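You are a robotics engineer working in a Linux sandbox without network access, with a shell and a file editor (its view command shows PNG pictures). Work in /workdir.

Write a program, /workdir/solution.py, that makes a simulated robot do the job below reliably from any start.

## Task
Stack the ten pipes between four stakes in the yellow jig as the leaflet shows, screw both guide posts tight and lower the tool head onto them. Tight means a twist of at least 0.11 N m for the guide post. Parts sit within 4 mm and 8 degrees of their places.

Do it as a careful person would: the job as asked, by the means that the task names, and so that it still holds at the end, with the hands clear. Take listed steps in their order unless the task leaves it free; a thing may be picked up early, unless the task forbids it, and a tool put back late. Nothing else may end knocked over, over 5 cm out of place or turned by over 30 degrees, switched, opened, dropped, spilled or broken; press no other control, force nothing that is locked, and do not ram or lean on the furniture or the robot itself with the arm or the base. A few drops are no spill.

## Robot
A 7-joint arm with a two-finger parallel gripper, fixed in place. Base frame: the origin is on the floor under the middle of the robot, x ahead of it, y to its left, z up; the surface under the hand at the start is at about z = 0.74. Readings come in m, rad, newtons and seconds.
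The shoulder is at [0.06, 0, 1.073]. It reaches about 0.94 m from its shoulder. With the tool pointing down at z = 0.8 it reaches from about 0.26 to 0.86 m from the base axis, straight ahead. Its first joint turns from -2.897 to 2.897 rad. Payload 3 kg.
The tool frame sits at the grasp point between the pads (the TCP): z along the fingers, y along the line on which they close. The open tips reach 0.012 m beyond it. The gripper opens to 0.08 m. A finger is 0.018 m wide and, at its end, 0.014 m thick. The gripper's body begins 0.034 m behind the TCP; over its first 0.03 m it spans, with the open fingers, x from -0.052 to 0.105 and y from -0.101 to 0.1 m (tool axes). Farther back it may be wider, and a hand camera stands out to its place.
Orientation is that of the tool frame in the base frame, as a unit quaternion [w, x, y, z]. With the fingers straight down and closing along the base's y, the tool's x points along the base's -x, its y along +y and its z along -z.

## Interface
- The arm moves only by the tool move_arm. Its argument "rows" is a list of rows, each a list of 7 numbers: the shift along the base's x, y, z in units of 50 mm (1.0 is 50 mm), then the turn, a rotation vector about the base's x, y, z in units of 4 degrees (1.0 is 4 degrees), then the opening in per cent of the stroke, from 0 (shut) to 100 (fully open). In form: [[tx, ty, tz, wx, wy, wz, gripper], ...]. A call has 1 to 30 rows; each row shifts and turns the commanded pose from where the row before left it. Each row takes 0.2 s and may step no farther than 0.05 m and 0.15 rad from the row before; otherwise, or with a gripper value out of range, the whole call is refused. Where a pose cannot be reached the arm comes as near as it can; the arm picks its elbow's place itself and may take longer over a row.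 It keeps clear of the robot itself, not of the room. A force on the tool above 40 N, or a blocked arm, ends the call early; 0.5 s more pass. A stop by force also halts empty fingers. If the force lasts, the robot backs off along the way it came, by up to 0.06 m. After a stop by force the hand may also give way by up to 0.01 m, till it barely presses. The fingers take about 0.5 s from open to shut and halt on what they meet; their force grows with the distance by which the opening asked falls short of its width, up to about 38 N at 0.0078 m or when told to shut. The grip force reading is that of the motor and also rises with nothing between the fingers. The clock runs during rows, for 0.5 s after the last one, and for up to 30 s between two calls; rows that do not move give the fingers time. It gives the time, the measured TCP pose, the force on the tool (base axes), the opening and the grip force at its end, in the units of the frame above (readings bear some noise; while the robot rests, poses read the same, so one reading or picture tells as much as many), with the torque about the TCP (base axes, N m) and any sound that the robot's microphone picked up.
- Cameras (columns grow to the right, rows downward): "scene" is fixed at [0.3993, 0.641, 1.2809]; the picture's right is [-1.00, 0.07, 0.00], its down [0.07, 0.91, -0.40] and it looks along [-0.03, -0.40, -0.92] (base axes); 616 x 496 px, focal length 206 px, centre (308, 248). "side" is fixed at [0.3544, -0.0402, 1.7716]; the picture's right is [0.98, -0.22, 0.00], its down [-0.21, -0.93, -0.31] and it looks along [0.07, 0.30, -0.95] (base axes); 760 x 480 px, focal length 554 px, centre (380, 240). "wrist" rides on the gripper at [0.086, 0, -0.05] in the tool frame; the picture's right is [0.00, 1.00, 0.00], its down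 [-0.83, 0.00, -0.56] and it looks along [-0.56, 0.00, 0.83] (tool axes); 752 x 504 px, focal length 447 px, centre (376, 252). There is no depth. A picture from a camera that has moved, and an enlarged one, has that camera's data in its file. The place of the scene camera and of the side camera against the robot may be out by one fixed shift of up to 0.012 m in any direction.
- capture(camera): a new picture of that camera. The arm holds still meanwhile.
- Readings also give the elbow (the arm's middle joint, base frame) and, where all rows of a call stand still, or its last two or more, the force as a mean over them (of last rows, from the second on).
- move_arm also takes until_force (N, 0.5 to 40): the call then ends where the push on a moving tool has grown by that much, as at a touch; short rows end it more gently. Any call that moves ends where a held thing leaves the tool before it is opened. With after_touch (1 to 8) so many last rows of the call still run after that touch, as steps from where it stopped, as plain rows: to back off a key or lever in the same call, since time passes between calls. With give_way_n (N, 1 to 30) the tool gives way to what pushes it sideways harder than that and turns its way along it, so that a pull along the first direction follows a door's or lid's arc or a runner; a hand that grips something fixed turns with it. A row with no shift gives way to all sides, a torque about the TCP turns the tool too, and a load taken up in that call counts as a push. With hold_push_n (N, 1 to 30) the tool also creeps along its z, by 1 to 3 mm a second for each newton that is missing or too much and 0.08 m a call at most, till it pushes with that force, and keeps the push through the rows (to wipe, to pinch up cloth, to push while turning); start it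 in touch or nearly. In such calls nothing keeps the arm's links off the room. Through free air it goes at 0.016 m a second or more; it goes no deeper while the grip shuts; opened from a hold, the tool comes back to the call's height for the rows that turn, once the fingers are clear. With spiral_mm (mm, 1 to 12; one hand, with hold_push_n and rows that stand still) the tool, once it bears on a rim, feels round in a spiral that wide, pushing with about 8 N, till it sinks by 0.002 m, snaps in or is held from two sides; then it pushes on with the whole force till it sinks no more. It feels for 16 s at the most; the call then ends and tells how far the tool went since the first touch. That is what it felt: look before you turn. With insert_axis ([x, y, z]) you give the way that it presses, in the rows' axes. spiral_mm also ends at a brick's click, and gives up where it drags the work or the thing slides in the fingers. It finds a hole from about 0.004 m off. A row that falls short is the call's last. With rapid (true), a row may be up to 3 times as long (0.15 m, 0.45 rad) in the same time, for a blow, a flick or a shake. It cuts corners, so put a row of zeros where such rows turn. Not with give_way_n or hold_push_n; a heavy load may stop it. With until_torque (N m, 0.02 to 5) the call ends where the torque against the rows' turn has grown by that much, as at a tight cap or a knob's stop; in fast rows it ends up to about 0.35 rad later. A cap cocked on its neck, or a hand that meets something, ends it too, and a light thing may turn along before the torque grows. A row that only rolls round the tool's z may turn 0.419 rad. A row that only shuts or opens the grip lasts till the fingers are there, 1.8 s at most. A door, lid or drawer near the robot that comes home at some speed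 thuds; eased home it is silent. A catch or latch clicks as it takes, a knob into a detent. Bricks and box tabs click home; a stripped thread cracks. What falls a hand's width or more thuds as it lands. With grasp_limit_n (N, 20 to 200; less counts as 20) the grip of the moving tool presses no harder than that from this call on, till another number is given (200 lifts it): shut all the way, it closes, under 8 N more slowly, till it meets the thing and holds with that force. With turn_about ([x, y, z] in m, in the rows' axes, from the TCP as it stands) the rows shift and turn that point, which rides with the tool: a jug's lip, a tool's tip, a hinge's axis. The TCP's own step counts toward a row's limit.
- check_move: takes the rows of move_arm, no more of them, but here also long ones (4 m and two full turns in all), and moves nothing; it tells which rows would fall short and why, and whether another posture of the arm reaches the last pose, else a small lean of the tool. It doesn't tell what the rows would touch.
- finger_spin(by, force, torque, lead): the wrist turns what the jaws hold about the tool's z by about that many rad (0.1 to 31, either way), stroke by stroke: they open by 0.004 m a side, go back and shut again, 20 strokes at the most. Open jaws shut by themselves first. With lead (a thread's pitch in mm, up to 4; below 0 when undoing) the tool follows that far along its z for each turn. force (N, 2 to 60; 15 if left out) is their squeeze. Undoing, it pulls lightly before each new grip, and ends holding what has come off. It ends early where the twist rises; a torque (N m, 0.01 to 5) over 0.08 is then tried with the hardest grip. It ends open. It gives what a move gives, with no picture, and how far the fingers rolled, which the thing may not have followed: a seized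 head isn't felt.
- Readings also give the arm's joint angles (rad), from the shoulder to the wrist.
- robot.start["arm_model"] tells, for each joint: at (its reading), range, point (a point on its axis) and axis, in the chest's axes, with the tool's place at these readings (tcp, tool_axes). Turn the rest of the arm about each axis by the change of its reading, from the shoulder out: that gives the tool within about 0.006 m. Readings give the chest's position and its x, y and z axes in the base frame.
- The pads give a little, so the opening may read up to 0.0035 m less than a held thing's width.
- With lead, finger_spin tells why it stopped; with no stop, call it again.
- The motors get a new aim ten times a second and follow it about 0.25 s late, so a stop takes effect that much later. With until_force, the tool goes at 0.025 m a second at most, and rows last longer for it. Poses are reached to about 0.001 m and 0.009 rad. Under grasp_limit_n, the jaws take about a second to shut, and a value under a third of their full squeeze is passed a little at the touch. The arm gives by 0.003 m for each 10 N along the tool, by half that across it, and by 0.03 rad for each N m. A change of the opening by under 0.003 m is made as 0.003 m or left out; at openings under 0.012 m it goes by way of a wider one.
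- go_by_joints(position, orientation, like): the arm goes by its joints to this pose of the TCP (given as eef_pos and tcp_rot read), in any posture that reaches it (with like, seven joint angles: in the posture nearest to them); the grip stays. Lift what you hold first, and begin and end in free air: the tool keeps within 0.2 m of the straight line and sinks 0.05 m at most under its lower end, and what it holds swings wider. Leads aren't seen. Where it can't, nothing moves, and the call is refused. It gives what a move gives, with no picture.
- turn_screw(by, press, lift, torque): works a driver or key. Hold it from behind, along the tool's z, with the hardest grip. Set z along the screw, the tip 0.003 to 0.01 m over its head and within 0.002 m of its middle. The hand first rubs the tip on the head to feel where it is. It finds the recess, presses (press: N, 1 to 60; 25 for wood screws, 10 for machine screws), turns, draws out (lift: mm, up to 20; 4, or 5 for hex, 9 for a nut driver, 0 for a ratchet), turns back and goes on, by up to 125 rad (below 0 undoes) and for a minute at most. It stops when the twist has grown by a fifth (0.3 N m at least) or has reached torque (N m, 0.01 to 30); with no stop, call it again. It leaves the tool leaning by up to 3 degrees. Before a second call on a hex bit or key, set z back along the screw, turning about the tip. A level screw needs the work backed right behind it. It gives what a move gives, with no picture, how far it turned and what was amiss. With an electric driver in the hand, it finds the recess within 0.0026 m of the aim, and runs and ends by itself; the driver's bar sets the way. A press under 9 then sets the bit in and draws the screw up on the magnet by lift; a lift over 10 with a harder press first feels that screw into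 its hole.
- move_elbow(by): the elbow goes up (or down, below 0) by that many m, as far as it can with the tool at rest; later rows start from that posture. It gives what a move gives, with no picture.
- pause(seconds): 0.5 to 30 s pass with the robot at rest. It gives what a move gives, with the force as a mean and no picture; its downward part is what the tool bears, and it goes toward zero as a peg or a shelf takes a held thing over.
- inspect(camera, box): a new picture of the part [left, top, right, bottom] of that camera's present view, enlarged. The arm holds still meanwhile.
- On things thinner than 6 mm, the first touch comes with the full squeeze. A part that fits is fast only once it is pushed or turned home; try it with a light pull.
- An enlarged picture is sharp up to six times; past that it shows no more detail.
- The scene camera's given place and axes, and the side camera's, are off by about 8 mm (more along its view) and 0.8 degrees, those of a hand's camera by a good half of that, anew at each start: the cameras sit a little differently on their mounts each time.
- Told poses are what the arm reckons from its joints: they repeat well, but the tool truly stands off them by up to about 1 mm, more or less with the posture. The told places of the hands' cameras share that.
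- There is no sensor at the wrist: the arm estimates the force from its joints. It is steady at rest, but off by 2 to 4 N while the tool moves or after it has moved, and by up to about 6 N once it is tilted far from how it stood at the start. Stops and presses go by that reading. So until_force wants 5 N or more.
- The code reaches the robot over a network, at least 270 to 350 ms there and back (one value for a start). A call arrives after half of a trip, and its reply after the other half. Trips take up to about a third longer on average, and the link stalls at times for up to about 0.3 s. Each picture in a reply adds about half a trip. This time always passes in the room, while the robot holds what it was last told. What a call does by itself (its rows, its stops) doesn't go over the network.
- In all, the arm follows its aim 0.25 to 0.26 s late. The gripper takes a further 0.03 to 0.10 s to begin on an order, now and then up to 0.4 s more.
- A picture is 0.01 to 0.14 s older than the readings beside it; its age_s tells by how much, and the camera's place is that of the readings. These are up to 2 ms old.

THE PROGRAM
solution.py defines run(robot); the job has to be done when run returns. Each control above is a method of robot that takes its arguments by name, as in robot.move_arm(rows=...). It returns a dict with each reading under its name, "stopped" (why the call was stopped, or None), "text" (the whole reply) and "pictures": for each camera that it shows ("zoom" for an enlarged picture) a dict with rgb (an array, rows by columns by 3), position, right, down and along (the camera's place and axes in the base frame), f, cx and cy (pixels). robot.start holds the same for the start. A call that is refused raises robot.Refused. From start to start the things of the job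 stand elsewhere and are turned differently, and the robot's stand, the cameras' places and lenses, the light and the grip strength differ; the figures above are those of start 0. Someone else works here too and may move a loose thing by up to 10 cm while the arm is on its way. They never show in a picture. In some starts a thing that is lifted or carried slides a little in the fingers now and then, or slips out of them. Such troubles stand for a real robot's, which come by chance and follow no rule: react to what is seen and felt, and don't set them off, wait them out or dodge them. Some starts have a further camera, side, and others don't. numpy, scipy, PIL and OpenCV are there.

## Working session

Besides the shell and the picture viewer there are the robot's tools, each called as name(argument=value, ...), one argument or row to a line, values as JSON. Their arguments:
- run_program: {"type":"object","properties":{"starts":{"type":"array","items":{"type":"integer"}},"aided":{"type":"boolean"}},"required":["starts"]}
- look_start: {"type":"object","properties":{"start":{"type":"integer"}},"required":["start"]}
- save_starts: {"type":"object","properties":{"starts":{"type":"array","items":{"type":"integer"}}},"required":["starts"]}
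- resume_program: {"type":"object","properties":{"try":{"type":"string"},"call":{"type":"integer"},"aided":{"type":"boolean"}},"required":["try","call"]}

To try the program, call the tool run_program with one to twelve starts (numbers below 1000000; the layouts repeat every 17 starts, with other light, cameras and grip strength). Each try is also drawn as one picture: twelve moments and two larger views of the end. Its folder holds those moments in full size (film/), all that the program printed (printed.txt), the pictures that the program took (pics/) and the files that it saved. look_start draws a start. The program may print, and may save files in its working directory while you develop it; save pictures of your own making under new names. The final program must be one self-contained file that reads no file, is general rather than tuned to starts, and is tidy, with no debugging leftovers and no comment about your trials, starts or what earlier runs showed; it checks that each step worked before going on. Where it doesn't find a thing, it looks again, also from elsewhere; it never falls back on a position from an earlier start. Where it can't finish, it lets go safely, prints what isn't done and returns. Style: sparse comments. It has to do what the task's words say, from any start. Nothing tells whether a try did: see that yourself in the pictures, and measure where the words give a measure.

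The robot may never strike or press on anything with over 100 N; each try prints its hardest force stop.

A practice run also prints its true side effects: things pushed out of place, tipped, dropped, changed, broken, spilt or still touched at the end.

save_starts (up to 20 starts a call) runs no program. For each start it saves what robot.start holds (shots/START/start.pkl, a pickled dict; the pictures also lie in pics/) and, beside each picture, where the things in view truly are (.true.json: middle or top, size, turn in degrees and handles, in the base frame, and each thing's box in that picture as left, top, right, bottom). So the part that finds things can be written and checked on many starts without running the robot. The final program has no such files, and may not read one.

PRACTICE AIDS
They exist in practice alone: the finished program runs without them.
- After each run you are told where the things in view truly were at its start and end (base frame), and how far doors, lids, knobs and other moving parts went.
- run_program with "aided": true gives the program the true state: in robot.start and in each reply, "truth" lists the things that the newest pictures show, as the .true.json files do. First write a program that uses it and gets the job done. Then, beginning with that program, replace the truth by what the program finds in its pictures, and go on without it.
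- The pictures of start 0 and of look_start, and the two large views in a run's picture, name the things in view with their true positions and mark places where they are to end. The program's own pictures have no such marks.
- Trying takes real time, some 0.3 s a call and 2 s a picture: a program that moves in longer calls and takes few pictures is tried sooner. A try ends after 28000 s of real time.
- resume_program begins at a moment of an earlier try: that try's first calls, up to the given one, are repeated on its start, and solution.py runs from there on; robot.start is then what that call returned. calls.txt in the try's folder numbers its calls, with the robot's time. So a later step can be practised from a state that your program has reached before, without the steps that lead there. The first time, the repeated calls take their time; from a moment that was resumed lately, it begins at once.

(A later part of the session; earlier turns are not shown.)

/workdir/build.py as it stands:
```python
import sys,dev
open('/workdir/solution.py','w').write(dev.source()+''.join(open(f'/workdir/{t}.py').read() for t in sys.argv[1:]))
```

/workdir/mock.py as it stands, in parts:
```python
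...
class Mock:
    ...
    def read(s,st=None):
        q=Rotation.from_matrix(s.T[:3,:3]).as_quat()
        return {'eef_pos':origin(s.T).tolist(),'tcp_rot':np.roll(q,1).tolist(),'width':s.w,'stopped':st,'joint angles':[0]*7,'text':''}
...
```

```bash
cd /workdir && cat src/f_job.py
```

```text
# ---------------------------------------------------------------- the job

TALLEST = TABLE + 0.235
TIGHT_ENOUGH = 0.16


class Job:
    def __init__(self, robot):
        self.arm, self.bench, self.tight = Arm(robot), None, set()
        self.load = self.hold = self.in_hand = self.focus = None

    # ------------------------------------------------------------ getting about

    def travel(self, goal, floor=TABLE + 0.09):
        """Goes up, across at the lowest clear height, and down to the goal."""
        start, things = self.arm.aim, self.bench.things(self.load) if self.bench else []
        points = hand_points(round(max(self.arm.opening, self.arm.reading["width"]), 3))[0]
        if self.load:
            points = np.r_[points, placed(self.in_hand, self.load.kind.skin)]
        lowest = max(start[2, 3], goal[2, 3])
        for height in steps(lowest, max(lowest, 1.25), 0.015):
            legs = way(start, goal, height)
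            swept = placed(np.r_[legs[0][-1:], legs[1]], points)
            if swept[..., 2].min() > floor and gaps(swept, things, cap=0.02).min() > 0.013:
                break
        self.arm.follow(np.concatenate(legs))

    def view_of(self, target, yaw, slant, distance):
        """Looks at a point from about that side and slant, with the hand above all that can stand on the bench."""
        turn, lean, far = grid(yaw * np.array([1, 0.75, 0.5]), slant + steps(-8, 32, 8), (0, 0.04, 0.08)).T
        bearing = np.arctan2(target[1], target[0] - SHOULDER[0])
        tools = pose(target, np.outer(bearing + turn * DEG, Z)) @ DOWN @ pose(turn=np.outer(26 - lean, DEG * Y))
        tools = tools @ pose(np.outer(distance + far, (np.sin(26 * DEG), 0, -np.cos(26 * DEG))) - (0.086, 0, -0.05))
        costs = strain(tools) + abs(turn - yaw) / 30 + abs(lean - slant) / 12 + 15 * far
        points, things = hand_points(0.08)[0], self.bench.things() if self.bench else []
        for k in np.argsort(costs)[:np.isfinite(costs).sum()]:
            hand = placed(tools[k], points)
            if hand[:, 2].min() > TALLEST and gaps(hand, things).min() > 0.02:
                self.travel(tools[k], TALLEST)
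                self.arm.unwind()
                return [self.arm.look()]
        return []

    def views_around(self, target, distance):
        yaws = (-75, 0, 75) if polar(self.arm.aim)[5] + MIDDLE_YAW < 0 else (75, 0, -75)
        return [view for yaw in yaws for view in self.view_of(target, yaw, 24, distance)]

    # ------------------------------------------------------------ finding things

    def set_up(self):
        """Finds the jig, learns the hand camera's errors from it, and finds the parts."""
        guess = find_jig([View(picture, Camera()) for picture in self.arm.robot.start["pictures"].values()])
        sweep = [SHOULDER * X + (0.55 * np.cos(a), 0.55 * np.sin(a), TABLE) for a in np.array([45, 20, 70, -10, -45]) * DEG]
        for target in ([] if guess is None else [origin(guess)]) + sweep:
            if self.calibrate(target):
                break
        else:
            raise Trouble("the yellow jig wasn't found")
        self.survey([self.bench.point(x, 0) for x in (0.31, -0.31)], self.jig_views)
        self.bench.note_holders()

    def calibrate(self, target):
        camera = self.arm.camera = Camera()
        views = self.view_of(target, 0, 16, 0.46)
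        guess = find_jig(views)
        if guess is None:
            return False
        paint = views[0].rgb[views[0].tints[..., YELLOW] > 128]
        camera.light = (np.median(paint, 0) / PAINT).astype(np.float32)
        views = self.views_around(origin(guess), 0.35) + self.view_of(origin(guess), -30, 42, 0.4)
        jig = Thing(JIG, guess)
        for reaches in ((24, 16, 10, 6), (4, 3, 2, 2, 2)):
            score = align(views, jig, np.array([0.02, 0.02, 0.0003, 0, 0, 0.1]), jig.pose, (), reaches, calibrate=True)
        if score > 0.4:
            self.bench, self.jig_views = Bench(jig), views
        return score > 0.4

    def survey(self, targets, views=()):
        """Looks from all sides at these points, and then elsewhere until every part is accounted for."""
        bench, views = self.bench, list(views)
        elsewhere = [bench.point(x, y) for y in (-0.05, 0.1, -0.2) for x in (0, 0.3, -0.3, 0.5, -0.5)]
        for k, target in enumerate([*targets, *sorted(elsewhere[:5], key=lambda p: np.linalg.norm(p - targets[0])),
                                    *elsewhere[5:]]):
            views += self.views_around(target + 0.06 * Z, 0.44)
            if k + 1 >= len(targets):
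                self.take_stock(views)
                views = views[-3:]
                if not any(bench.missing(kind) for kind in KINDS):
                    return
        if not bench.parts:
            raise Trouble("no parts were found")

    def take_stock(self, views):
        """Forgets the parts that aren't where they were, and searches the pictures for all that are missing."""
        bench = self.bench
        for part in list(bench.parts):
            seeing = [view for view in views if view.shows(view.pixels(origin(part.pose)), 30)]
            if len(seeing) > 1 and not (part in bench.seated() and bench.covered(part)):
                seen = Thing(part.shape, part.pose, part.kind)
                score = align(seeing, seen, spread(0.002, 1), seen.pose, bench.things(part))
                if score < part.kind.sure * (0.4 if part in bench.seated() else 0.85):
                    bench.parts.remove(part)
                elif part not in bench.seated():
                    part.pose = seen.pose
        for kind in KINDS:
            if bench.missing(kind):
                bench.parts += search(views, kind, bench.missing(kind), bench.frame, (0.62, 0.26), bench.things())
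        bench.match()

    def confirm(self, part, sigma):
        """Refines a part's pose by one picture from where the hand is; it has to be there."""
        score = align([self.arm.look()], part, sigma, pose(origin(part.pose)), self.bench.things(part))
        if score < 0.65 * part.kind.sure:
            self.bench.parts.remove(part)
            raise Upset(f"a {part.kind.name} isn't where it should be")

    # ------------------------------------------------------------ handling

    def plan(self, part, goals, by_way_of=()):
        """The first hop that takes the part toward one of the goals, or None."""
        bench, arm = self.bench, self.arm
        depth = max([spot.depth for spot in bench.homes + bench.seats if spot.holds(part)], default=0.0)
        stops = [bench.stop(part, Spot(part.kind, part.pose, depth), arriving=False),
                 *(bench.stop(part, spot) for spot in (*by_way_of, *goals))]
        for _ in range(40):
            hop = cheapest(stops, len(goals))
            if hop is None:
                break
            stop, g = hop
            (start, take), (goal, leave) = stops[0].best(g), stop.best(g)
            there = [*self.waypoints(arm.aim, backed(take, HOVER)), take]
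            if not arm.reaches(there):
                stops[0].rule_out(take)
            elif not arm.reaches([*there, *self.waypoints(take, leave), backed(leave, HOVER)]):
                stop.rule_out(leave)
            else:
                return Hold(part.kind.grasps[g], stops[0].spot, start, stop.spot, goal)
        return None

    @staticmethod
    def waypoints(start, goal):
        up, across, down = way(start, goal, max(start[2, 3], goal[2, 3], TABLE + 0.16) + 0.03)
        return [up[-1], *(some[-1] for some in np.array_split(across, min(4, len(across)))), down[-1]]

    def approach(self, part, grasp):
        """Brings the open fingers round the part."""
        arm = self.arm
        arm.opening, self.focus = grasp.opening, origin(part.pose)
        self.travel(backed(part.pose @ grasp.pose, HOVER))
        self.confirm(part, spread(np.array([0.002, 0.002, 0.0005]), np.array([0.2, 0.2, 1])))
        tool = part.pose @ grasp.pose
        arm.move(backed(tool, HOVER - 0.015))
        if arm.feel(tool) > 0.003:
            raise Upset("something is in the hand's way")
        if arm.reading["stopped"]:
            arm.move(backed(arm.pose, 0.0012))

    def pick(self, part, hold):
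        arm, grasp = self.arm, hold.grasp
        part.pose = hold.start
        self.approach(part, grasp)
        width = arm.grip(0)
        if not -0.005 < width - grasp.width < 0.003:
            arm.grip(grasp.opening)
            raise Upset(f"the {part.kind.name} isn't between the fingers")
        # The pads centre and square the part; it can only be off along them.
        off = np.linalg.inv(arm.pose) @ part.pose @ grasp.pose
        self.in_hand = pose(origin(off) * (1, 0, 1), turn_between(np.eye(4), off) * Y) @ np.linalg.inv(grasp.pose)
        self.load, self.hold = part, hold
        arm.move(shifted(arm.aim, (hold.source.depth + 0.015) * Z), 0.015)

    def aim_at(self, spot, goal):
        """The tool pose that puts the held part at the goal, from a picture of the part and of the jig."""
        arm, part, jig = self.arm, self.load, Thing(JIG, self.bench.jig.pose)
        view, part.pose = arm.look(), arm.pose @ self.in_hand
        slide = 0.002 if part.kind is PIPE else 0.0007
        align([view], part, spread(np.array([slide, 0.0007, 0.001]), np.array([0.2, 1.5, 0.2])), arm.pose)
        self.in_hand = np.linalg.inv(arm.pose) @ part.pose
        if spot in self.bench.seats and part.kind in (STAKE, POST):
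            align([view], jig, np.array([0.001, 0.001, 0.0002, 0, 0, 0.001]), jig.pose, self.bench.parts)
        return jig.pose @ np.linalg.inv(self.bench.jig.pose) @ goal @ np.linalg.inv(self.in_hand)

    def lower(self, spot, goal):
        """Brings the held part down to the goal; returns whether it got there."""
        arm = self.arm
        self.focus = origin(goal)
        self.travel(shifted(goal @ np.linalg.inv(self.in_hand), (spot.depth + 0.018) * Z))
        for radius in (4, 8) if spot.depth else (0,):
            tool = self.aim_at(spot, goal)
            arm.move(shifted(tool, (spot.depth + 0.008) * Z))
            arm.feel(shifted(tool, -0.005 * Z * spot.touch))
            if spot.depth and arm.pose[2, 3] - tool[2, 3] > 0.0022:
                arm.wiggle_down(radius)
            if arm.pose[2, 3] - tool[2, 3] < (spot.depth / 2 or 0.006):
                return True
            arm.move(shifted(arm.pose, (tool[2, 3] + spot.depth + 0.018 - arm.pose[2, 3]) * Z))
        return False

    def let_go(self, opening):
        self.load = None
        self.arm.grip(opening)
        self.arm.move(backed(self.arm.aim, 0.03), 0.008)
        self.arm.move(backed(self.arm.aim, HOVER - 0.03))

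    def carry(self, part, hold):
        spot = hold.spot
        self.pick(part, hold)
        if not self.lower(spot, hold.goal):
            raise Upset(f"the {part.kind.name} doesn't go into its place")
        self.let_go(hold.grasp.width + 0.0047 if spot.snug else hold.grasp.opening)
        part.pose = spot.rest
        if spot.depth:
            self.confirm(part, spread(np.array([0.001, 0.001, 0.004]), 0.3))
        elif spot.snug:
            self.confirm(part, spread(np.array([0.002, 0.002, 0.001]), 1))
        else:
            self.survey([origin(spot.pose) * (1, 1, 0) + TABLE * Z])
        self.bench.match()

    def bring(self, part, goals, detours=True):
        """Moves the part one hop toward one of the goals; returns whether there is a way."""
        if self.bench.covered(part):
            return False
        hold = self.plan(part, goals)
        if not hold and detours:
            hold = self.plan(part, goals, self.bench.rests(part, part.kind.lying))
        if hold:
            self.carry(part, hold)
        return bool(hold)

    def set_aside(self, part):
        goals = [spot for spot in self.bench.rests(part, part.kind.lying[:1])
                 if np.linalg.norm(turn_between(spot.pose, part.pose)) > 0.2
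                 or np.linalg.norm(origin(spot.pose) - origin(part.pose)) > 0.03]
        return bool(goals) and self.bring(part, goals, detours=False)

    def fill(self, seat):
        """Takes one step toward filling the seat; returns whether any was possible."""
        bench = self.bench
        strays = [part for part in bench.loose() if bench.in_the_way(part)]
        if any(part.kind is not seat.kind and self.set_aside(part) for part in strays):
            return True
        parts = [part for part in bench.loose() if part.kind is seat.kind]
        parts.sort(key=lambda part: (part not in strays, origin(part.pose) @ axis(bench.frame, 1)))
        if any(self.bring(part, [seat], detours) for detours in (False, True) for part in parts[:3]):
            return True
        for near in (*parts[:1], seat.body)[:2 * len(parts)]:
            skin = placed(near.pose, near.kind.skin)
            others = [(other.distance(skin, 0.04).min(), other) for other in bench.loose() if other is not near]
            if any(gap < 0.04 and self.set_aside(other) for gap, other in sorted(others, key=lambda o: o[0])[:2]):
                return True
        return False

    def tighten(self, seat):
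        arm, post = self.arm, seat.part
        stop = self.bench.stop(post, Spot(POST, pose(origin(post.pose))), arriving=False)
        stop.settle(0)
        post.pose = stop.best(0)[0]
        self.approach(post, POST.grasps[0])
        for torque in (TIGHT_ENOUGH, 1.4 * TIGHT_ENOUGH):
            for _ in range(4):
                if "rose to the torque" in (arm.order("finger_spin", by=30, force=30, torque=torque, lead=1.5) or ""):
                    break
            else:
                raise Upset("a guide post doesn't come tight")
        self.let_go(POST.grasps[0].opening)
        post.pose = seat.rest
        self.confirm(post, spread(np.array([0.001, 0.001, 0.004]), 0.3))
        self.tight.add(seat)

    def free_hand(self):
        """Puts back what the hand still holds, and draws it away."""
        arm = self.arm
        if self.load and arm.reading["width"] > self.hold.grasp.width / 2:
            try:
                arm.move(shifted(arm.aim, 0.02 * Z))
                if not self.lower(self.hold.source, self.hold.start):
                    arm.feel(shifted(arm.aim, -0.08 * Z))
            except Upset:
                pass
        if self.load:
            self.bench.parts.remove(self.load)
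        self.load = None
        arm.grip(max(arm.opening, arm.reading["width"] + 0.008))
        arm.run(arm.line(backed(arm.aim, 0.05), 0.015), until_force=15)

    def step(self):
        """Does the next thing that is left to do; returns whether there was any."""
        bench = self.bench
        bench.match()
        self.tight = {seat for seat in self.tight if seat.part}
        for seat in bench.seats:
            if seat.part and (seat.kind is not POST or seat in self.tight):
                continue
            if seat.part:
                self.tighten(seat)
            elif not self.fill(seat):
                # A stake that can't be had yet may come free as the pipes go; it still fits in afterwards.
                if seat.kind is STAKE and not all(s.part for s in bench.seats if s.kind is PIPE):
                    continue
                raise Trouble(f"no {seat.kind.name} can be brought to its place")
            return True
        return False

    def work(self):
        upset = False
        for _ in range(60):
            try:
                if upset:
                    upset = False
                    self.free_hand()
                    self.survey([self.focus * (1, 1, 0) + TABLE * Z])
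                if not self.step():
                    return
            except Upset as error:
                print(f"Looking again: {error}.")
                upset = True
        raise Trouble("too many steps went wrong")


def run(robot):
    job = Job(robot)
    try:
        job.set_up()
        job.work()
        print("Done: stakes and pipes are stacked, both guide posts are tight and the tool head is on them.")
    except (Trouble, Upset) as error:
        print(f"Not done: {error}.")
```

```bash
cd /workdir && python build.py tail && python -c "import ast;ast.parse(open('solution.py').read())" && wc -l solution.py
```

```text
1291 solution.py
```

run_program(
  starts=[301,302,303],
  aided=true,
)

```text
start 301: the program ran to its end; ended at 820 s after 342 calls; force stops 0; side effects: none; picture: runs/010_start301/film.png
truly, at the start (base frame, m): short pipe middle [0.31, 0.52, 0.771], turned 45.0 degrees; short pipe middle [0.68, 0.15, 0.771], turned 45.0 degrees; short pipe middle [0.353, 0.568, 0.771], turned 45.0 degrees; short pipe middle [0.722, 0.199, 0.771], turned 45.0 degrees; short pipe middle [0.395, 0.616, 0.771], turned 45.0 degrees; short pipe middle [0.768, 0.243, 0.771], turned 45.0 degrees; short pipe middle [0.443, 0.659, 0.771], turned 45.0 degrees; short pipe middle [0.811, 0.291, 0.771], turned 45.0 degrees; short pipe middle [0.485, 0.707, 0.771], turned 45.0 degrees; short pipe middle [0.863, 0.33, 0.771], turned 45.0 degrees; blue stake middle [0.242, 0.652, 0.783], turned -45.0 degrees; blue stake middle [0.281, 0.691, 0.783], turned -45.0 degrees; blue stake middle [0.32, 0.73, 0.783], turned -45.0 degrees; blue stake middle [0.359, 0.769, 0.783], turned -45.0 degrees; red tool head middle [0.515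, 0.334, 0.783], turned 176.0 degrees; guide post middle [0.834, 0.113, 0.854], turned -45.0 degrees
truly, at the end (base frame, m): short pipe middle [0.624, 0.387, 0.79], turned -45.0 degrees; short pipe middle [0.597, 0.414, 0.79], turned -45.0 degrees; short pipe middle [0.569, 0.441, 0.791], turned -45.0 degrees; short pipe middle [0.543, 0.469, 0.79], turned -45.0 degrees; short pipe middle [0.611, 0.401, 0.818], turned -45.0 degrees; short pipe middle [0.583, 0.427, 0.818], turned -45.0 degrees; short pipe middle [0.557, 0.456, 0.818], turned -45.0 degrees; short pipe middle [0.596, 0.413, 0.845], turned -45.0 degrees; short pipe middle [0.571, 0.442, 0.845], turned -45.0 degrees; short pipe middle [0.583, 0.427, 0.872], turned -45.0 degrees; blue stake middle [0.674, 0.401, 0.789], turned -93.0 degrees; blue stake middle [0.557, 0.519, 0.789], turned -76.0 degrees; blue stake middle [0.61, 0.338, 0.789], turned -91.0 degrees; blue stake middle [0.493, 0.455, 0.789], turned 1.0 degrees; red tool head middle [0.583, 0.428, 0.94], turned 135.0 degrees; guide post middle [0.496, 0.515, 0.862], turned -1.0 degrees
['Done: stakes and pipes are stacked, both guide posts are tight and the']

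start 302: the program ran to its end; ended at 796 s after 320 calls; force stops 0; side effects: none; picture: runs/010_start302/film.png
truly, at the start (base frame, m): short pipe middle [0.204, 0.556, 0.771], turned 45.0 degrees; short pipe middle [0.574, 0.185, 0.771], turned 45.0 degrees; short pipe middle [0.247, 0.603, 0.771], turned 45.0 degrees; short pipe middle [0.616, 0.234, 0.771], turned 45.0 degrees; short pipe middle [0.289, 0.652, 0.771], turned 45.0 degrees; short pipe middle [0.662, 0.279, 0.771], turned 45.0 degrees; short pipe middle [0.337, 0.694, 0.771], turned 45.0 degrees; short pipe middle [0.705, 0.326, 0.771], turned 45.0 degrees; short pipe middle [0.38, 0.742, 0.771], turned 45.0 degrees; short pipe middle [0.757, 0.365, 0.771], turned 45.0 degrees; blue stake middle [0.136, 0.688, 0.783], turned -45.0 degrees; blue stake middle [0.175, 0.727, 0.783], turned -45.0 degrees; blue stake middle [0.214, 0.765, 0.783], turned -45.0 degrees; blue stake middle [0.253, 0.804, 0.783], turned -45.0 degrees; red tool head middle [0.384, 0.321, 0.783], turned -47.0 degrees; guide post middle [0.728, 0.148, 0.854], turned -45.0 degrees
truly, at the end (base frame, m): short pipe middle [0.518, 0.422, 0.79], turned -45.0 degrees; short pipe middle [0.491, 0.449, 0.79], turned -45.0 degrees; short pipe middle [0.464, 0.477, 0.79], turned -45.0 degrees; short pipe middle [0.436, 0.504, 0.79], turned -45.0 degrees; short pipe middle [0.505, 0.436, 0.818], turned -45.0 degrees; short pipe middle [0.478, 0.463, 0.818], turned -45.0 degrees; short pipe middle [0.45, 0.491, 0.818], turned -45.0 degrees; short pipe middle [0.491, 0.449, 0.845], turned -45.0 degrees; short pipe middle [0.464, 0.477, 0.845], turned -45.0 degrees; short pipe middle [0.477,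 0.463, 0.872], turned -45.0 degrees; blue stake middle [0.568, 0.436, 0.789], turned -90.0 degrees; blue stake middle [0.45, 0.554, 0.789], turned -59.0 degrees; blue stake middle [0.505, 0.373, 0.789], turned -75.0 degrees; blue stake middle [0.387, 0.49, 0.789], turned -30.0 degrees; red tool head middle [0.477, 0.463, 0.94], turned -45.0 degrees; guide post middle [0.39, 0.551, 0.862], turned 0.0 degrees
['Done: stakes and pipes are stacked, both guide posts are tight and the']

start 303: the program ran to its end; ended at 1411 s after 410 calls; force stops 0; side effects: none; picture: runs/010_start303/film.png
truly, at the start (base frame, m): short pipe middle [0.274, 0.485, 0.771], turned 45.0 degrees; short pipe middle [0.645, 0.114, 0.771], turned 45.0 degrees; short pipe middle [0.318, 0.532, 0.771], turned 45.0 degrees; short pipe middle [0.686, 0.163, 0.771], turned 45.0 degrees; short pipe middle [0.36, 0.581, 0.771], turned 45.0 degrees; short pipe middle [0.732, 0.208, 0.771], turned 45.0 degrees; short pipe middle [0.407, 0.624, 0.771], turned 45.0 degrees; short pipe middle [0.775, 0.256, 0.771], turned 45.0 degrees; short pipe middle [0.45, 0.671, 0.771], turned 45.0 degrees; short pipe middle [0.827, 0.294, 0.771], turned 45.0 degrees; blue stake middle [0.207, 0.617, 0.783], turned -45.0 degrees; blue stake middle [0.246, 0.656, 0.783], turned -45.0 degrees; blue stake middle [0.285, 0.695, 0.783], turned -45.0 degrees; blue stake middle [0.324, 0.734, 0.783], turned -45.0 degrees; red tool head middle [0.459, 0.273, 0.783], turned -51.0 degrees; guide post middle [0.799, 0.078, 0.854], turned -45.0 degrees
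truly, at the end (base frame, m): short pipe middle [0.588, 0.35, 0.79], turned -45.0 degrees; short pipe middle [0.561, 0.378, 0.79], turned -45.0 degrees; short pipe middle [0.534, 0.406, 0.79], turned -45.0 degrees; short pipe middle [0.507, 0.434, 0.79], turned -45.0 degrees; short pipe middle [0.576, 0.366, 0.818], turned -45.0 degrees; short pipe middle [0.548, 0.393, 0.818], turned -45.0 degrees; short pipe middle [0.521, 0.421, 0.818], turned -45.0 degrees; short pipe middle [0.561, 0.378, 0.845], turned -45.0 degrees; short pipe middle [0.534, 0.406, 0.845], turned -45.0 degrees; short pipe middle [0.548, 0.392, 0.872], turned -45.0 degrees; blue stake middle [0.638, 0.366, 0.789], turned -91.0 degrees; blue stake middle [0.521, 0.483, 0.789], turned -75.0 degrees; blue stake middle [0.575, 0.302, 0.789], turned -97.0 degrees; blue stake middle [0.457, 0.419, 0.789], turned -76.0 degrees; red tool head middle [0.548, 0.392, 0.94], turned -45.0 degrees; guide post middle [0.636, 0.305, 0.862], turned -147.0 degrees
['Looking again: stopped in row 4: the held thing left the tool; the com', 'Looking again: the arm fell short.', "Looking again: a guide post doesn't come tight.", 'Done: stakes and pipes are stacked, both guide posts are tight and the']
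```

View /workdir/runs/010_start301/film.png

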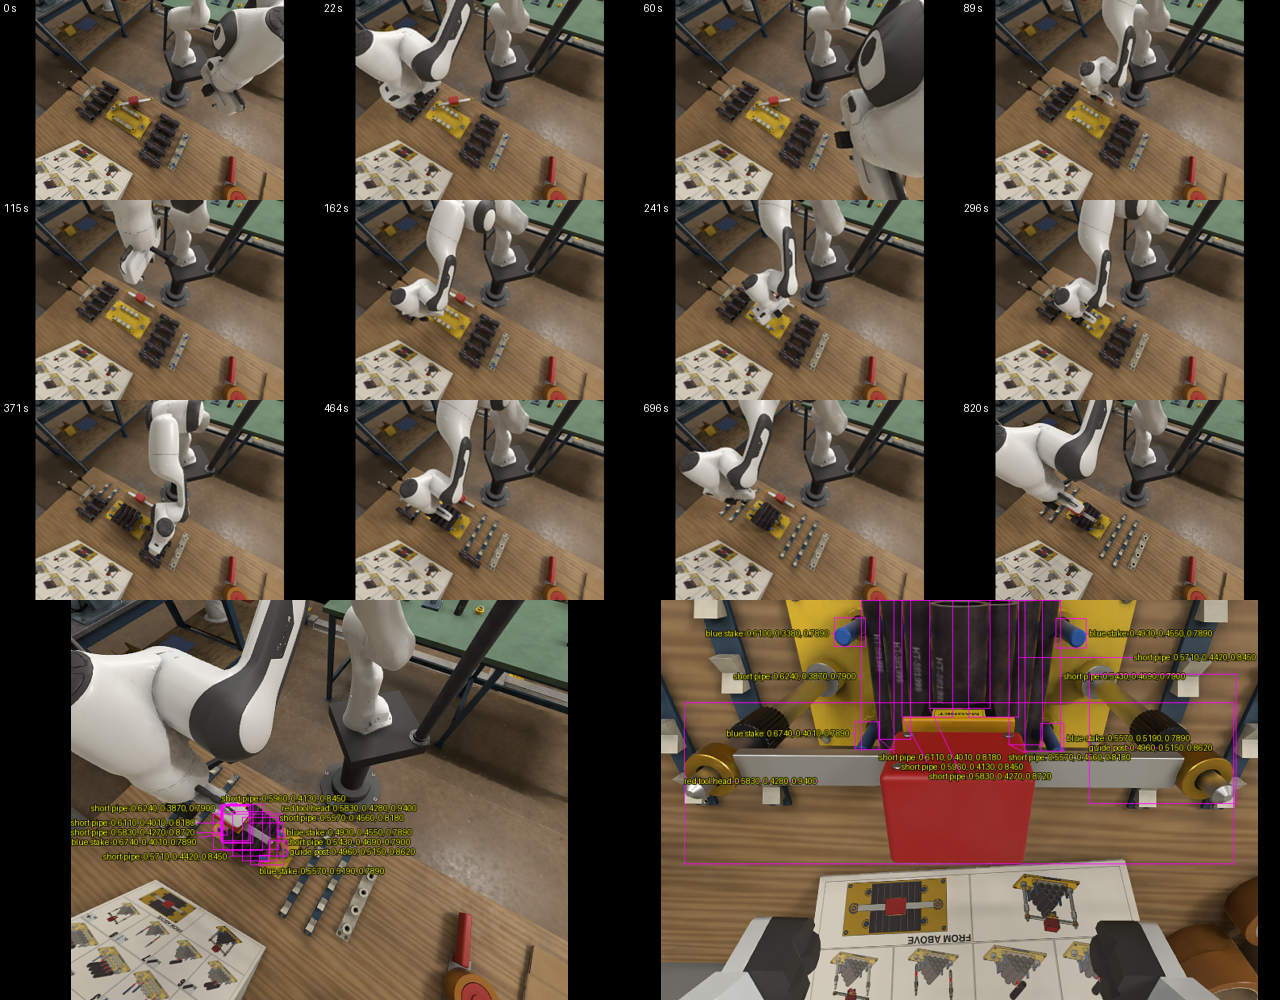

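```bash
cd /workdir && ls runs/010_start301 && cut -c1-260 runs/010_start301/log.txt
```

```text
calls.txt
film
film.png
log.txt
pics
pics.pkl
printed.txt
solution.py
  28.7    align jig/other 4 pic 4 0.53 moved [-1.7 -3.1  0. ] turn 0.3 
  28.7    align jig/other 4 pic 4 0.53 moved [-0. -0.  0.] turn 0.1 
  28.7 CAL True [ 1.2 -2.2 -1.4  2.1 -3.  -9.4] [180.  184.  178.3] [0.5833, 0.4269, 0.7401]
  59.9 search pipe 10 of 10 views 10 pic 10 t 2.7 [0.53, 0.51, 0.49, 0.45, 0.48, 0.52, 0.54, 0.58, 0.47, 0.47]
  59.9 search stake 4 of 4 views 10 pic 10 t 2.2 [0.53, 0.45, 0.58, 0.37]
  59.9 search tool head 1 of 1 views 10 pic 10 t 0.6 [0.48] [  18. -115.   64.] [-0.0, 0.0, 1.0]
  59.9 search guide post 2 of 2 views 10 pic 10 t 1.5 [0.43, 0.41] [400.  46. 142.] [-0.0, 0.0, 1.0] [400. -44. 141.] [-0.0, 0.0, 1.0]
  59.9 PLAN tool head 9 0 t 0.0 [  18. -115.   70.] tilt 0 yaw 50 span 0.480 -> [ -10. -155.   71.] tilt 0 yaw 6 span 0.436 g [0. 0. 6.]
  77.4    align tool head 1 pic 11 0.47 moved [ 0.1  0.2 -0.1] turn 0.0 err [ 0.9 -0.7 -1. ]
  82.3    move_arm {'until_force': 7.5} z 0.8105 F [0.2, -0.4, 1.7] w 0.0801  ["joints allow a turn about the tool's z of: [3.665, -3.491]"]
  82.3    feel short 0.6
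  84.0    grip 0.0601 44.9 [0.74, 0.49, -0.1, 2.15, 0.09, 0.51, -0.92]
  89.4    align tool head 1 pic 12 0.42 moved [0.3 0.2 0.1] turn 0.0 err [ 0.1 -0.9 -1.1]
  92.4    move_arm {'until_force': 7.5} z 0.8096 F [-0.5, -0.2, -4.1] w 0.0598 stopped in row 1: the force on the tool changed by as much as was asked; the commanded pose now lies on the ro ["joints allow a turn about the tool's z of: [2.967, -4.189]", "stoppe
  92.4    feel short 4.0
 113.8    align pipe 2 pic 15 0.52 moved [-0.   0.7 -0.8] turn 0.1 err [ 0.3  0.4 -0.8]
 113.8    align tool head 3 pic 15 0.62 moved [ 0.9 -0.5 -1.2] turn 0.2 err [ 0.6 -1.2 -1.1]
 113.8 PLAN stake 1 0 t 0.0 [-399.  -83.   67.] tilt 0 yaw 46 span 0.592 -> [83. 45. 72.] tilt 0 yaw 42 span 0.647 g [ 0.   0.  23.5]
 126.5    align stake 1 pic 16 0.42 moved [ 0.  -0.2  0. ] turn 0.0 err [0.8 0.1 0.5]
 131.4    move_arm {'until_force': 7.5} z 0.8074 F [-2.5, 2.1, 0.3] w 0.024  ["joints allow a turn about the tool's z of: [3.316, -3.316]"]
 131.4    feel short 0.6
 132.6    grip 0.0112 44.4 [1.04, 0.77, 0.29, 1.67, -0.3, 0.74, -0.62]
 140.3    align stake 1 pic 17 0.39 moved [-0.2 -0.4 -0.1] turn 0.4 err [ 0.5 -1.  -0.2]
 140.3    align jig/other 1 pic 17 0.50 moved [-0.4  0.6  0. ] turn 0.0 
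 143.3    move_arm {'until_force': 7.5} z 0.8325 F [-1.7, 0.1, -0.5] w 0.0112 stopped in row 1: the force on the tool changed by as much as was asked; the commanded pose now lies on the ro ["joints allow a turn about the tool's z of: [3.142, -3.316]", "stopped
 143.3    feel short 24.4
 161.9    move_arm {'hold_push_n': 9, 'spiral_mm': 4, 'insert_axis': [0, 0, -1]} z 0.8127 F [-5.3, 0.6, 8.3] w 0.0112  ['mean force: [-1.19, 0.48, 6.97]', "joints allow a turn about the tool's z of: [3.142, -3.316]", 'the tool went since the first touch: [-0.0
 167.7    align stake 1 pic 18 0.40 moved [-0.2 -0.1  0.5] turn 0.0 err [ 0.5 -1.2  0.6]
 167.7 PLAN stake 1 0 t 0.0 [-399.  -28.   66.] tilt 0 yaw 48 span 0.640 -> [-83.  45.  72.] tilt 0 yaw 44 span 0.632 g [ 0.   0.  23.5]
 173.9    align stake 1 pic 19 0.42 moved [-0.7 -0.4  0.1] turn 0.0 err [ 0.2 -0.3 -0. ]
 178.8    move_arm {'until_force': 7.5} z 0.8062 F [-1.6, 1.3, 1.8] w 0.0242  ["joints allow a turn about the tool's z of: [3.142, -3.142]"]
 178.8    feel short 0.7
 179.9    grip 0.0112 45.0 [1.02, 0.92, 0.31, 1.41, -0.33, 0.87, -0.67]
 185.9    align stake 1 pic 20 0.35 moved [ 0.1 -0.5 -0.2] turn 0.7 err [ 1.1 -0.4 -0.5]
 185.9    align jig/other 1 pic 20 0.46 moved [-0.3  0.   0. ] turn 0.0 
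 189.8    move_arm {'until_force': 7.5} z 0.8121 F [-0.2, 1.4, 2.8] w 0.0112 stopped in row 2: the force on the tool changed by as much as was asked; the commanded pose now lies on the ro ["joints allow a turn about the tool's z of: [3.142, -3.316]", "stopped 
 189.8    feel short 4.4
 194.3    align stake 1 pic 21 0.43 moved [-0.1 -0.2  0.6] turn 0.0 err [ 0.8 -1.5  0.7]
 194.3 PLAN stake 1 0 t 0.0 [-400.   27.   66.] tilt 6 yaw 50 span 0.676 -> [ 83. -45.  73.] tilt 6 yaw 44 span 0.545 g [ 0.   0.  23.5]
 199.2    align stake 1 pic 22 0.47 moved [-0.8 -0.2  0.1] turn 0.0 err [ 0.3 -0.1 -0.3]
 204.0    move_arm {'until_force': 7.5} z 0.8057 F [-1.2, 1.2, 0.8] w 0.0242  ["joints allow a turn about the tool's z of: [3.142, -3.142]"]
 204.0    feel short 0.7
 205.2    grip 0.0112 44.9 [0.99, 1.07, 0.34, 1.15, -0.27, 0.9, -0.78]
 213.0    align stake 1 pic 23 0.37 moved [ 0.  -0.1 -0. ] turn 0.2 err [ 0.5 -0.1 -0.4]
 213.0    align jig/other 1 pic 23 0.49 moved [-0.1  0.8  0. ] turn 0.0 
 216.8    move_arm {'until_force': 7.5} z 0.8121 F [-1.4, -1.5, 0.7] w 0.0112 stopped in row 2: the force on the tool changed by as much as was asked; the commanded pose now lies on the ro ["joints allow a turn about the tool's z of: [3.491, -3.491]", "stopped
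 216.8    feel short 4.7
 221.3    align stake 1 pic 24 0.44 moved [0.1 0.  0.6] turn 0.0 err [ 1.2 -1.3  0.7]
 221.3 PLAN stake 1 0 t 0.0 [-399.   82.   66.] tilt 18 yaw 6 span 0.684 -> [-83. -45.  73.] tilt 18 yaw 74 span 0.529 g [ 0.   0.  23.5]
 228.0    align stake 1 pic 25 0.49 moved [-1.4  0.3  0.1] turn 0.0 err [-0.1  0.1 -0.4]
 232.9    move_arm {'until_force': 7.5} z 0.8057 F [-0.3, 0.5, 2.0] w 0.0242  ["joints allow a turn about the tool's z of: [2.443, -3.84]"]
 232.9    feel short 0.5
 234.1    grip 0.0112 44.6 [1.08, 1.12, 0.18, 1.09, -0.18, 0.62, -0.04]
 240.5    align stake 1 pic 26 0.33 moved [ 0.  -0.9 -0.3] turn 0.5 err [-0.1 -0.7 -0.8]
 240.5    align jig/other 1 pic 26 0.43 moved [-0.6 -0.1  0. ] turn 0.0 
 244.3    move_arm {'until_force': 7.5} z 0.8121 F [-0.9, 2.0, 0.7] w 0.0112 stopped in row 2: the force on the tool changed by as much as was asked; the commanded pose now lies on the ro ["joints allow a turn about the tool's z of: [4.014, -2.793]", "stopped 
 244.3    feel short 4.4
 248.8    align stake 1 pic 27 0.35 moved [ 0.  -0.2  0.7] turn 0.0 err [ 0.6 -1.   0.8]
 248.8 PLAN pipe 1 0 t 0.0 [-258. -128.   35.] tilt 7 yaw 71 span 0.477 -> [58.  0. 54.] tilt 0 yaw 10 span 0.600 g [-4.5  0.   0. ]
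 253.3    align pipe 1 pic 28 0.52 moved [-0.8 -0.5  0. ] turn 0.3 err [-0.6 -0.2 -0.8]
 258.1    move_arm {'until_force': 7.5} z 0.7746 F [-0.4, 1.5, 1.1] w 0.0453  ["joints allow a turn about the tool's z of: [4.014, -3.142]"]
 258.1    feel short 0.6
 259.3    grip 0.033 44.8 [0.76, 0.62, 0.31, 2.13, -0.63, 0.36, -0.76]
 266.9    align pipe 1 pic 29 0.37 moved [ 0.2 -0.6  0.1] turn 0.5 err [ 0.9 -0.4 -1.3]
 269.9    move_arm {'until_force': 7.5} z 0.7941 F [-1.1, 1.9, -0.4] w 0.033 stopped in row 1: the force on the tool changed by as much as was asked; the commanded pose now lies on the ro ["joints allow a turn about the tool's z of: [2.618, -4.014]", "stopped 
 269.9    feel short 4.4
 274.5    align pipe 1 pic 30 0.33 moved [-0.1  0.5  0. ] turn 0.3 err [ 0.9 -0.3 -0.9]
 274.5 PLAN pipe 1 0 t 0.0 [ 265. -128.   35.] tilt 7 yaw 121 span 0.539 -> [ 7. -0. 62.] tilt 0 yaw 6 span 0.592 g [-4.5  0.   0. ]
 281.2    align pipe 1 pic 31 0.44 moved [-0.3  0.8  0. ] turn 0.0 err [ 0.3 -0.1 -0.7]
 286.0    move_arm {'until_force': 7.5} z 0.7748 F [-0.2, 0.4, -0.3] w 0.046  ["joints allow a turn about the tool's z of: [4.887, -2.094]"]
 286.0    feel short 0.4
 287.7    grip 0.033 44.7 [-0.12, 0.74, 0.34, 1.91, -0.32, 0.46, -1.95]
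 294.9    align pipe 1 pic 32 0.37 moved [-0.1 -0.7  0.2] turn 0.7 err [ 0.6 -0.4 -0.8]
 297.8    move_arm {'until_force': 7.5} z 0.8018 F [-0.3, -1.7, -2.8] w 0.033 stopped in row 1: the force on the tool changed by as much as was asked; the commanded pose now lies on the ro ["joints allow a turn about the tool's z of: [2.618, -4.014]", "stopped
 297.8    feel short 5.1
 302.7    align pipe 1 pic 33 0.43 moved [0.1 0.7 0. ] turn 0.1 err [ 0.7  0.  -0.9]
 302.7 PLAN pipe 1 0 t 0.0 [-262.  -65.   35.] tilt 7 yaw 72 span 0.536 -> [-31.  -0.  62.] tilt 0 yaw 3 span 0.588 g [-4.5  0.   0. ]
 309.5    align pipe 1 pic 34 0.44 moved [-0.3 -0.2 -0. ] turn 0.1 err [ 0.4 -0.7  0.1]
 314.4    move_arm {'until_force': 7.5} z 0.7751 F [0.5, 0.7, 0.8] w 0.046  ["joints allow a turn about the tool's z of: [3.84, -3.142]"]
 314.4    feel short 1.0
 316.1    grip 0.033 44.9 [0.75, 0.74, 0.33, 1.91, -0.56, 0.47, -0.88]
 323.3    align pipe 1 pic 35 0.40 moved [-0.2 -0.7  0.1] turn 0.3 err [ 0.4 -0.4 -0.2]
 326.2    move_arm {'until_force': 7.5} z 0.8018 F [-1.0, -1.2, -0.9] w 0.033 stopped in row 1: the force on the tool changed by as much as was asked; the commanded pose now lies on the ro ["joints allow a turn about the tool's z of: [2.618, -4.189]", "stopped
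 326.2    feel short 5.2
 331.2    align pipe 1 pic 36 0.43 moved [ 0.1 -0.4 -0. ] turn 0.2 err [ 0.8 -0.2 -1. ]
 331.2 PLAN pipe 1 0 t 0.0 [260. -64.  35.] tilt 7 yaw 119 span 0.590 -> [-60.   0.  63.] tilt 27 yaw 1 span 0.595 g [-4.5  0.   0. ]
 338.1    align pipe 1 pic 37 0.46 moved [-0.5  0.2  0. ] turn 0.5 err [ 0.2 -0.7 -0.8]
 342.9    move_arm {'until_force': 7.5} z 0.7744 F [-0.5, -1.1, -0.4] w 0.046  ["joints allow a turn about the tool's z of: [4.712, -2.094]"]
 342.9    feel short 0.7
 344.1    grip 0.033 44.9 [-0.01, 0.85, 0.32, 1.68, -0.32, 0.56, -1.9]
 351.5    align pipe 1 pic 38 0.29 moved [-0.4 -1.4 -0.1] turn 0.6 err [ 0.9 -0.8  0.4]
 354.2    move_arm {'until_force': 7.5} z 0.8030 F [-1.2, -0.4, -4.9] w 0.033  ["joints allow a turn about the tool's z of: [2.269, -4.363]"]
 354.2    feel short 0.6
 358.8    align pipe 1 pic 39 0.43 moved [0.5 0.8 0.1] turn 0.2 err [ 0.7 -0.3 -0.9]
 358.8 PLAN pipe 1 0 t 0.0 [-266.   -1.   36.] tilt 7 yaw 74 span 0.597 -> [39.  0. 82.] tilt 0 yaw 9 span 0.594 g [-4.5  0.   0. ]
 365.7    align pipe 1 pic 40 0.43 moved [-0.7  0.1  0. ] turn 0.4 err [ 0.2 -0.2  0.8]
 370.5    move_arm {'until_force': 7.5} z 0.7758 F [-1.5, -1.3, 1.0] w 0.046  ["joints allow a turn about the tool's z of: [3.84, -2.967]"]
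 370.5    feel short 0.6
 372.2    grip 0.033 44.9 [0.78, 0.87, 0.32, 1.63, -0.48, 0.59, -0.98]
 379.6    align pipe 1 pic 41 0.36 moved [ 0.4 -1.1  0.1] turn 0.4 err [-0.3 -0.7  0.2]
 382.7    move_arm {'until_force': 7.5} z 0.8222 F [-1.7, 0.0, -3.1] w 0.033 stopped in row 1: the force on the tool changed by as much as was asked; the commanded pose now lies on the ro ["joints allow a turn about the tool's z of: [2.618, -4.014]", "stopped 
 382.7    feel short 5.6
 387.3    align pipe 1 pic 42 0.25 moved [0.1 0.8 0. ] turn 0.0 err [ 0.9 -0.6 -0.3]
 387.3 PLAN pipe 1 0 t 0.0 [261.   0.  34.] tilt 7 yaw 116 span 0.647 -> [-12.   0.  87.] tilt 0 yaw 5 span 0.588 g [-4.5  0.   0. ]
 394.1    align pipe 1 pic 43 0.45 moved [-1.   0.3  0. ] turn 0.4 err [-0.5 -0.2 -1. ]
 398.9    move_arm {'until_force': 7.5} z 0.7745 F [-1.5, 3.1, 2.0] w 0.0462  ["joints allow a turn about the tool's z of: [4.538, -1.92]"]
 398.9    feel short 0.9
 400.1    grip 0.033 44.5 [0.09, 1.0, 0.3, 1.37, -0.28, 0.71, -1.91]
 407.6    align pipe 1 pic 44 0.35 moved [0.1 0.  0.3] turn 1.2 err [ 0.4  0.4 -1.9]
 410.7    move_arm {'until_force': 7.5} z 0.8265 F [-3.1, -1.0, -2.2] w 0.033 stopped in row 1: the force on the tool changed by as much as was asked; the commanded pose now lies on the ro ["joints allow a turn about the tool's z of: [2.618, -4.014]", "stopped
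 410.7    feel short 3.5
 415.6    align pipe 1 pic 45 0.34 moved [-0.  -0.4 -0. ] turn 0.0 err [ 0.3 -0.3 -0.4]
 415.6 PLAN pipe 1 0 t 0.0 [-262.   62.   37.] tilt 7 yaw 76 span 0.655 -> [-51.  -0.  87.] tilt 0 yaw 1 span 0.586 g [-4.5  0.   0. ]
 422.4    align pipe 1 pic 46 0.43 moved [-0.9  0.6  0. ] turn 0.9 err [ 0.2 -0.8  1.6]
 427.3    move_arm {'until_force': 7.5} z 0.7766 F [-1.7, -1.1, -2.1] w 0.046  ["joints allow a turn about the tool's z of: [3.665, -2.793]"]
 427.3    feel short 0.6
 428.5    grip 0.033 45.2 [0.8, 1.04, 0.33, 1.3, -0.42, 0.74, -1.1]
 435.9    align pipe 1 pic 47 0.38 moved [ 0.2 -0.8  0.1] turn 0.8 err [ 0.5 -0.2  1. ]
 439.0    move_arm {'until_force': 7.5} z 0.8287 F [-0.2, 0.3, -3.8] w 0.033 stopped in row 1: the force on the tool changed by as much as was asked; the commanded pose now lies on the ro ["joints allow a turn about the tool's z of: [2.618, -4.189]", "stopped 
 439.0    feel short 6.4
 443.5    align pipe 1 pic 48 0.35 moved [0.  1.4 0. ] turn 0.1 err [ 0.5 -0.5 -0.3]
 443.5 PLAN pipe 1 0 t 0.0 [258.  64.  34.] tilt 15 yaw 114 span 0.681 -> [ 19.   0. 110.] tilt 0 yaw 7 span 0.590 g [-4.5  0.   0. ]
 450.4    align pipe 1 pic 49 0.47 moved [-1.  -0.1  0. ] turn 0.1 err [-0.1 -0.8 -1. ]
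 455.2    move_arm {'until_force': 7.5} z 0.7744 F [-2.0, 0.2, 0.1] w 0.0462  ["joints allow a turn about the tool's z of: [4.363, -1.92]"]
 455.2    feel short 0.4
 456.4    grip 0.033 45.1 [0.14, 1.16, 0.33, 1.13, -0.26, 0.66, -1.93]
 463.8    align pipe 1 pic 50 0.36 moved [-0.2 -0.5  0.2] turn 0.8 err [ 0.5 -0.1 -0.8]
 466.8    move_arm {'until_force': 7.5} z 0.8489 F [-1.2, -0.4, -2.3] w 0.033 stopped in row 1: the force on the tool changed by as much as was asked; the commanded pose now lies on the ro ["joints allow a turn about the tool's z of: [2.618, -4.014]", "stopped
 466.8    feel short 3.8
 471.7    align pipe 1 pic 51 0.31 moved [-0.4 -0.4 -0. ] turn 0.2 err [-0.5 -0.3  0.2]
 471.7 PLAN pipe 1 0 t 0.0 [-266.  125.   36.] tilt 22 yaw 76 span 0.678 -> [-31.   0. 115.] tilt 0 yaw 3 span 0.585 g [-4.5  0.   0. ]
 478.9    align pipe 1 pic 52 0.47 moved [-1.3  0.6  0. ] turn 0.2 err [ 0.8 -0.4  0.8]
 483.7    move_arm {'until_force': 7.5} z 0.7761 F [-1.4, -0.8, 0.3] w 0.046  ["joints allow a turn about the tool's z of: [3.665, -2.793]"]
 483.7    feel short 0.2
 484.9    grip 0.0332 45.0 [0.89, 1.17, 0.22, 1.12, -0.51, 0.53, -1.02]
 492.3    align pipe 1 pic 53 0.39 moved [ 0.4 -1.4 -0.1] turn 0.1 err [ 0.6 -0.9  0.5]
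 495.4    move_arm {'until_force': 7.5} z 0.8555 F [-1.1, 0.9, -3.0] w 0.0332 stopped in row 1: the force on the tool changed by as much as was asked; the commanded pose now lies on the ro ["joints allow a turn about the tool's z of: [2.618, -4.014]", "stopped
 495.4    feel short 5.2
 499.9    align pipe 1 pic 54 0.38 moved [-0.1  0.9  0. ] turn 0.0 err [-0.  -1.   0.3]
 499.9 PLAN pipe 1 0 t 0.1 [259. 126.  34.] tilt 30 yaw 112 span 0.708 -> [ -0.   8. 137.] tilt 0 yaw 6 span 0.595 g [-4.5  0.   8. ]
 507.4    align pipe 1 pic 55 0.47 moved [-0.7  1.6  0.1] turn 0.1 err [ 0.7 -0.1 -0.5]
 512.4    move_arm {'until_force': 7.5} z 0.7742 F [-2.0, -1.8, -0.8] w 0.0462  ["joints allow a turn about the tool's z of: [4.363, -1.745]"]
 512.4    feel short 0.2
 513.6    grip 0.0332 45.0 [0.18, 1.38, 0.4, 0.83, -0.22, 0.51, -2.02]
 521.2    align pipe 1 pic 56 0.25 moved [-0.3  0.3 -0. ] turn 0.3 err [ 0.1 -0.5 -1.6]
 524.2    move_arm {'until_force': 7.5} z 0.8758 F [-1.8, -1.0, -1.3] w 0.0332 stopped in row 1: the force on the tool changed by as much as was asked; the commanded pose now lies on the ro ["joints allow a turn about the tool's z of: [2.618, -4.014]", "stoppe
 524.2    feel short 3.6
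 528.8    align pipe 1 pic 57 0.29 moved [-0.3 -0.5 -0. ] turn 0.1 err [-0.  -0.4  0.8]
 528.8 PLAN guide post 1 0 t 0.0 [400. -44. 181.] tilt 6 yaw 37 span 0.678 -> [-124.   -0.  194.] tilt 6 yaw 40 span 0.574 g [ 0.   0.  39.5]
 534.8    align guide post 1 pic 58 0.42 moved [-0.2  1.2  0. ] turn 0.1 err [ 0.7  0.4 -1.4]
 539.6    move_arm {'until_force': 7.5} z 0.9206 F [-1.5, 1.3, 1.1] w 0.0282  ["joints allow a turn about the tool's z of: [2.967, -3.142]"]
 539.6    feel short 0.8
 540.8    grip 0.0156 45.0 [0.14, 0.88, -0.01, 1.14, 0.09, 1.04, -0.7]
 550.7    align guide post 1 pic 59 0.36 moved [-0.1 -0.1  0.1] turn 0.0 err [ 0.5  0.2 -1. ]
 550.7    align jig/other 1 pic 59 0.45 moved [-0.2 -0.2  0. ] turn 0.0 
 553.9    move_arm {'until_force': 7.5} z 0.9336 F [-2.4, -2.2, -1.3] w 0.0156 stopped in row 1: the force on the tool changed by as much as was asked; the commanded pose now lies on the ro ["joints allow a turn about the tool's z of: [2.967, -3.491]", "stoppe
 553.9    feel short 4.5
 558.4    align guide post 1 pic 60 0.35 moved [-0.3  0.2  1.9] turn 0.0 err [-0.3 -0.  -0.5]
 558.4 TIGHTEN
 560.5    align guide post 1 pic 61 0.36 moved [ 0.  -0.2 -0. ] turn 0.0 err [-0.3 -0.2 -0.6]
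 565.3    move_arm {'until_force': 7.5} z 0.9333 F [-1.8, -1.3, -0.2] w 0.0275  ["joints allow a turn about the tool's z of: [3.142, -3.316]"]
 565.3    feel short 0.7
 626.8    finger_spin {'by': 30, 'force': 30, 'torque': 0.16, 'lead': 1.5} z 0.9293 F [-1.0, 0.4, -2.1] w 0.0257  ['mean force: [-1.1, 0.05, -1.34]', 'fingers rolled: 18.675', 'strokes: 7']
 646.1    finger_spin {'by': 30, 'force': 30, 'torque': 0.16, 'lead': 1.5} z 0.9291 F [-1.3, -1.4, -0.6] w 0.0255 the twist at the wrist rose to the torque asked for ['mean force: [-1.42, -1.28, -0.42]', 'fingers rolled: 0.035', 'strokes: 2']
 657.6    finger_spin {'by': 30, 'force': 30, 'torque': 0.22399999999999998, 'lead': 1.5} z 0.9291 F [-1.4, 1.3, 0.1] w 0.0257 the twist at the wrist rose to the torque asked for ['mean force: [-1.38, 1.27, 0.16]', 'fingers rolled: 0.035', 'strokes: 2']
 662.0    align guide post 1 pic 62 0.35 moved [-0.2 -0.1 -2.2] turn 0.0 err [-0.2 -0.3 -0.6]
 662.0 PLAN guide post 1 0 t 0.0 [400.  46. 181.] tilt 25 yaw 3 span 0.689 -> [124.  -0. 194.] tilt 25 yaw 46 span 0.557 g [ 0.   0.  39.5]
 668.8    align guide post 1 pic 63 0.42 moved [0.  1.5 0.1] turn 0.1 err [524.4  45.4  -9.2]
 673.6    move_arm {'until_force': 7.5} z 0.9212 F [-3.8, -1.5, -0.5] w 0.0286  ["joints allow a turn about the tool's z of: [2.443, -3.84]"]
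 673.6    feel short 0.3
 674.8    grip 0.0154 45.1 [0.31, 1.01, -0.17, 1.03, 0.24, 0.68, -0.17]
 681.0    align guide post 1 pic 64 0.42 moved [-0.2 -0.4  0.7] turn 0.3 err [247.5  -0.9  28.3]
 681.0    align jig/other 1 pic 64 0.39 moved [-0.8  0.6  0. ] turn 0.0 
 684.1    move_arm {'until_force': 7.5} z 0.9339 F [-0.5, 0.7, -1.0] w 0.0154 stopped in row 1: the force on the tool changed by as much as was asked; the commanded pose now lies on the ro ["joints allow a turn about the tool's z of: [3.491, -3.316]", "stopped
 684.1    feel short 5.1
 688.7    align guide post 1 pic 65 0.48 moved [-0.3  0.2  2.8] turn 0.1 err [247.7  -0.8   4.3]
 688.7 TIGHTEN
 691.6    align guide post 1 pic 66 0.38 moved [ 0.4  0.1 -0.1] turn 0.1 err [248.1  -0.7   4.3]
 696.4    move_arm {'until_force': 7.5} z 0.9353 F [0.3, 0.4, 0.8] w 0.0275  ["joints allow a turn about the tool's z of: [3.142, -3.142]"]
 696.4    feel short 0.6
 757.1    finger_spin {'by': 30, 'force': 30, 'torque': 0.16, 'lead': 1.5} z 0.9299 F [-2.4, 1.0, 0.6] w 0.0255  ['mean force: [-2.44, 1.01, 0.62]', 'fingers rolled: 18.5', 'strokes: 7']
 777.0    finger_spin {'by': 30, 'force': 30, 'torque': 0.16, 'lead': 1.5} z 0.9300 F [-0.5, -1.8, -0.5] w 0.0255 the twist at the wrist rose to the torque asked for ['mean force: [-0.43, -1.85, -0.47]', 'fingers rolled: 0.035', 'strokes: 2']
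 788.4    finger_spin {'by': 30, 'force': 30, 'torque': 0.22399999999999998, 'lead': 1.5} z 0.9300 F [-1.2, 0.2, -1.2] w 0.0255 the twist at the wrist rose to the torque asked for ['mean force: [-1.21, 0.21, -1.12]', 'fingers rolled: 0.035', 'strokes: 2']
 793.3    align guide post 1 pic 67 0.41 moved [ 0.1  0.2 -2. ] turn 0.1 err [248.1  -0.8  -0.4]
 793.3 PLAN tool head 1 0 t 0.0 [  -9. -156.   70.] tilt 0 yaw 6 span 0.435 -> [  0.  -0. 228.] tilt 0 yaw 6 span 0.596 g [0. 0. 6.]
 798.5    align tool head 1 pic 68 0.49 moved [-0.3  0.6  0.1] turn 0.0 err [ 0.3 -0.6 -1. ]
 803.4    move_arm {'until_force': 7.5} z 0.8097 F [-0.7, 0.3, 0.1] w 0.0799  ["joints allow a turn about the tool's z of: [2.967, -4.189]"]
 803.4    feel short 0.6
 805.0    grip 0.0598 44.7 [0.41, 0.41, 0.24, 2.31, -0.22, 0.44, 0.04]
 810.2    align tool head 1 pic 69 0.43 moved [-0.1  0.2 -0. ] turn 0.1 err [ 0.9 -0.1 -2. ]
 814.5    move_arm {'until_force': 7.5} z 0.9658 F [-1.8, -1.7, -3.0] w 0.0598 stopped in row 3: the force on the tool changed by as much as was asked; the commanded pose now lies on the ro ["joints allow a turn about the tool's z of: [2.269, -4.014]", "stoppe
 814.5    feel short 3.5
 819.0    align tool head 1 pic 70 0.47 moved [ 0.   0.1 -1.7] turn 0.1 err [ 1.  -0.5 -2. ]
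 819.0 PRINT Done: stakes and pipes are stacked, both guide posts are tight and the tool head is on them.
 819.0 FRAME [0.5833, 0.4269, 0.7401]
```

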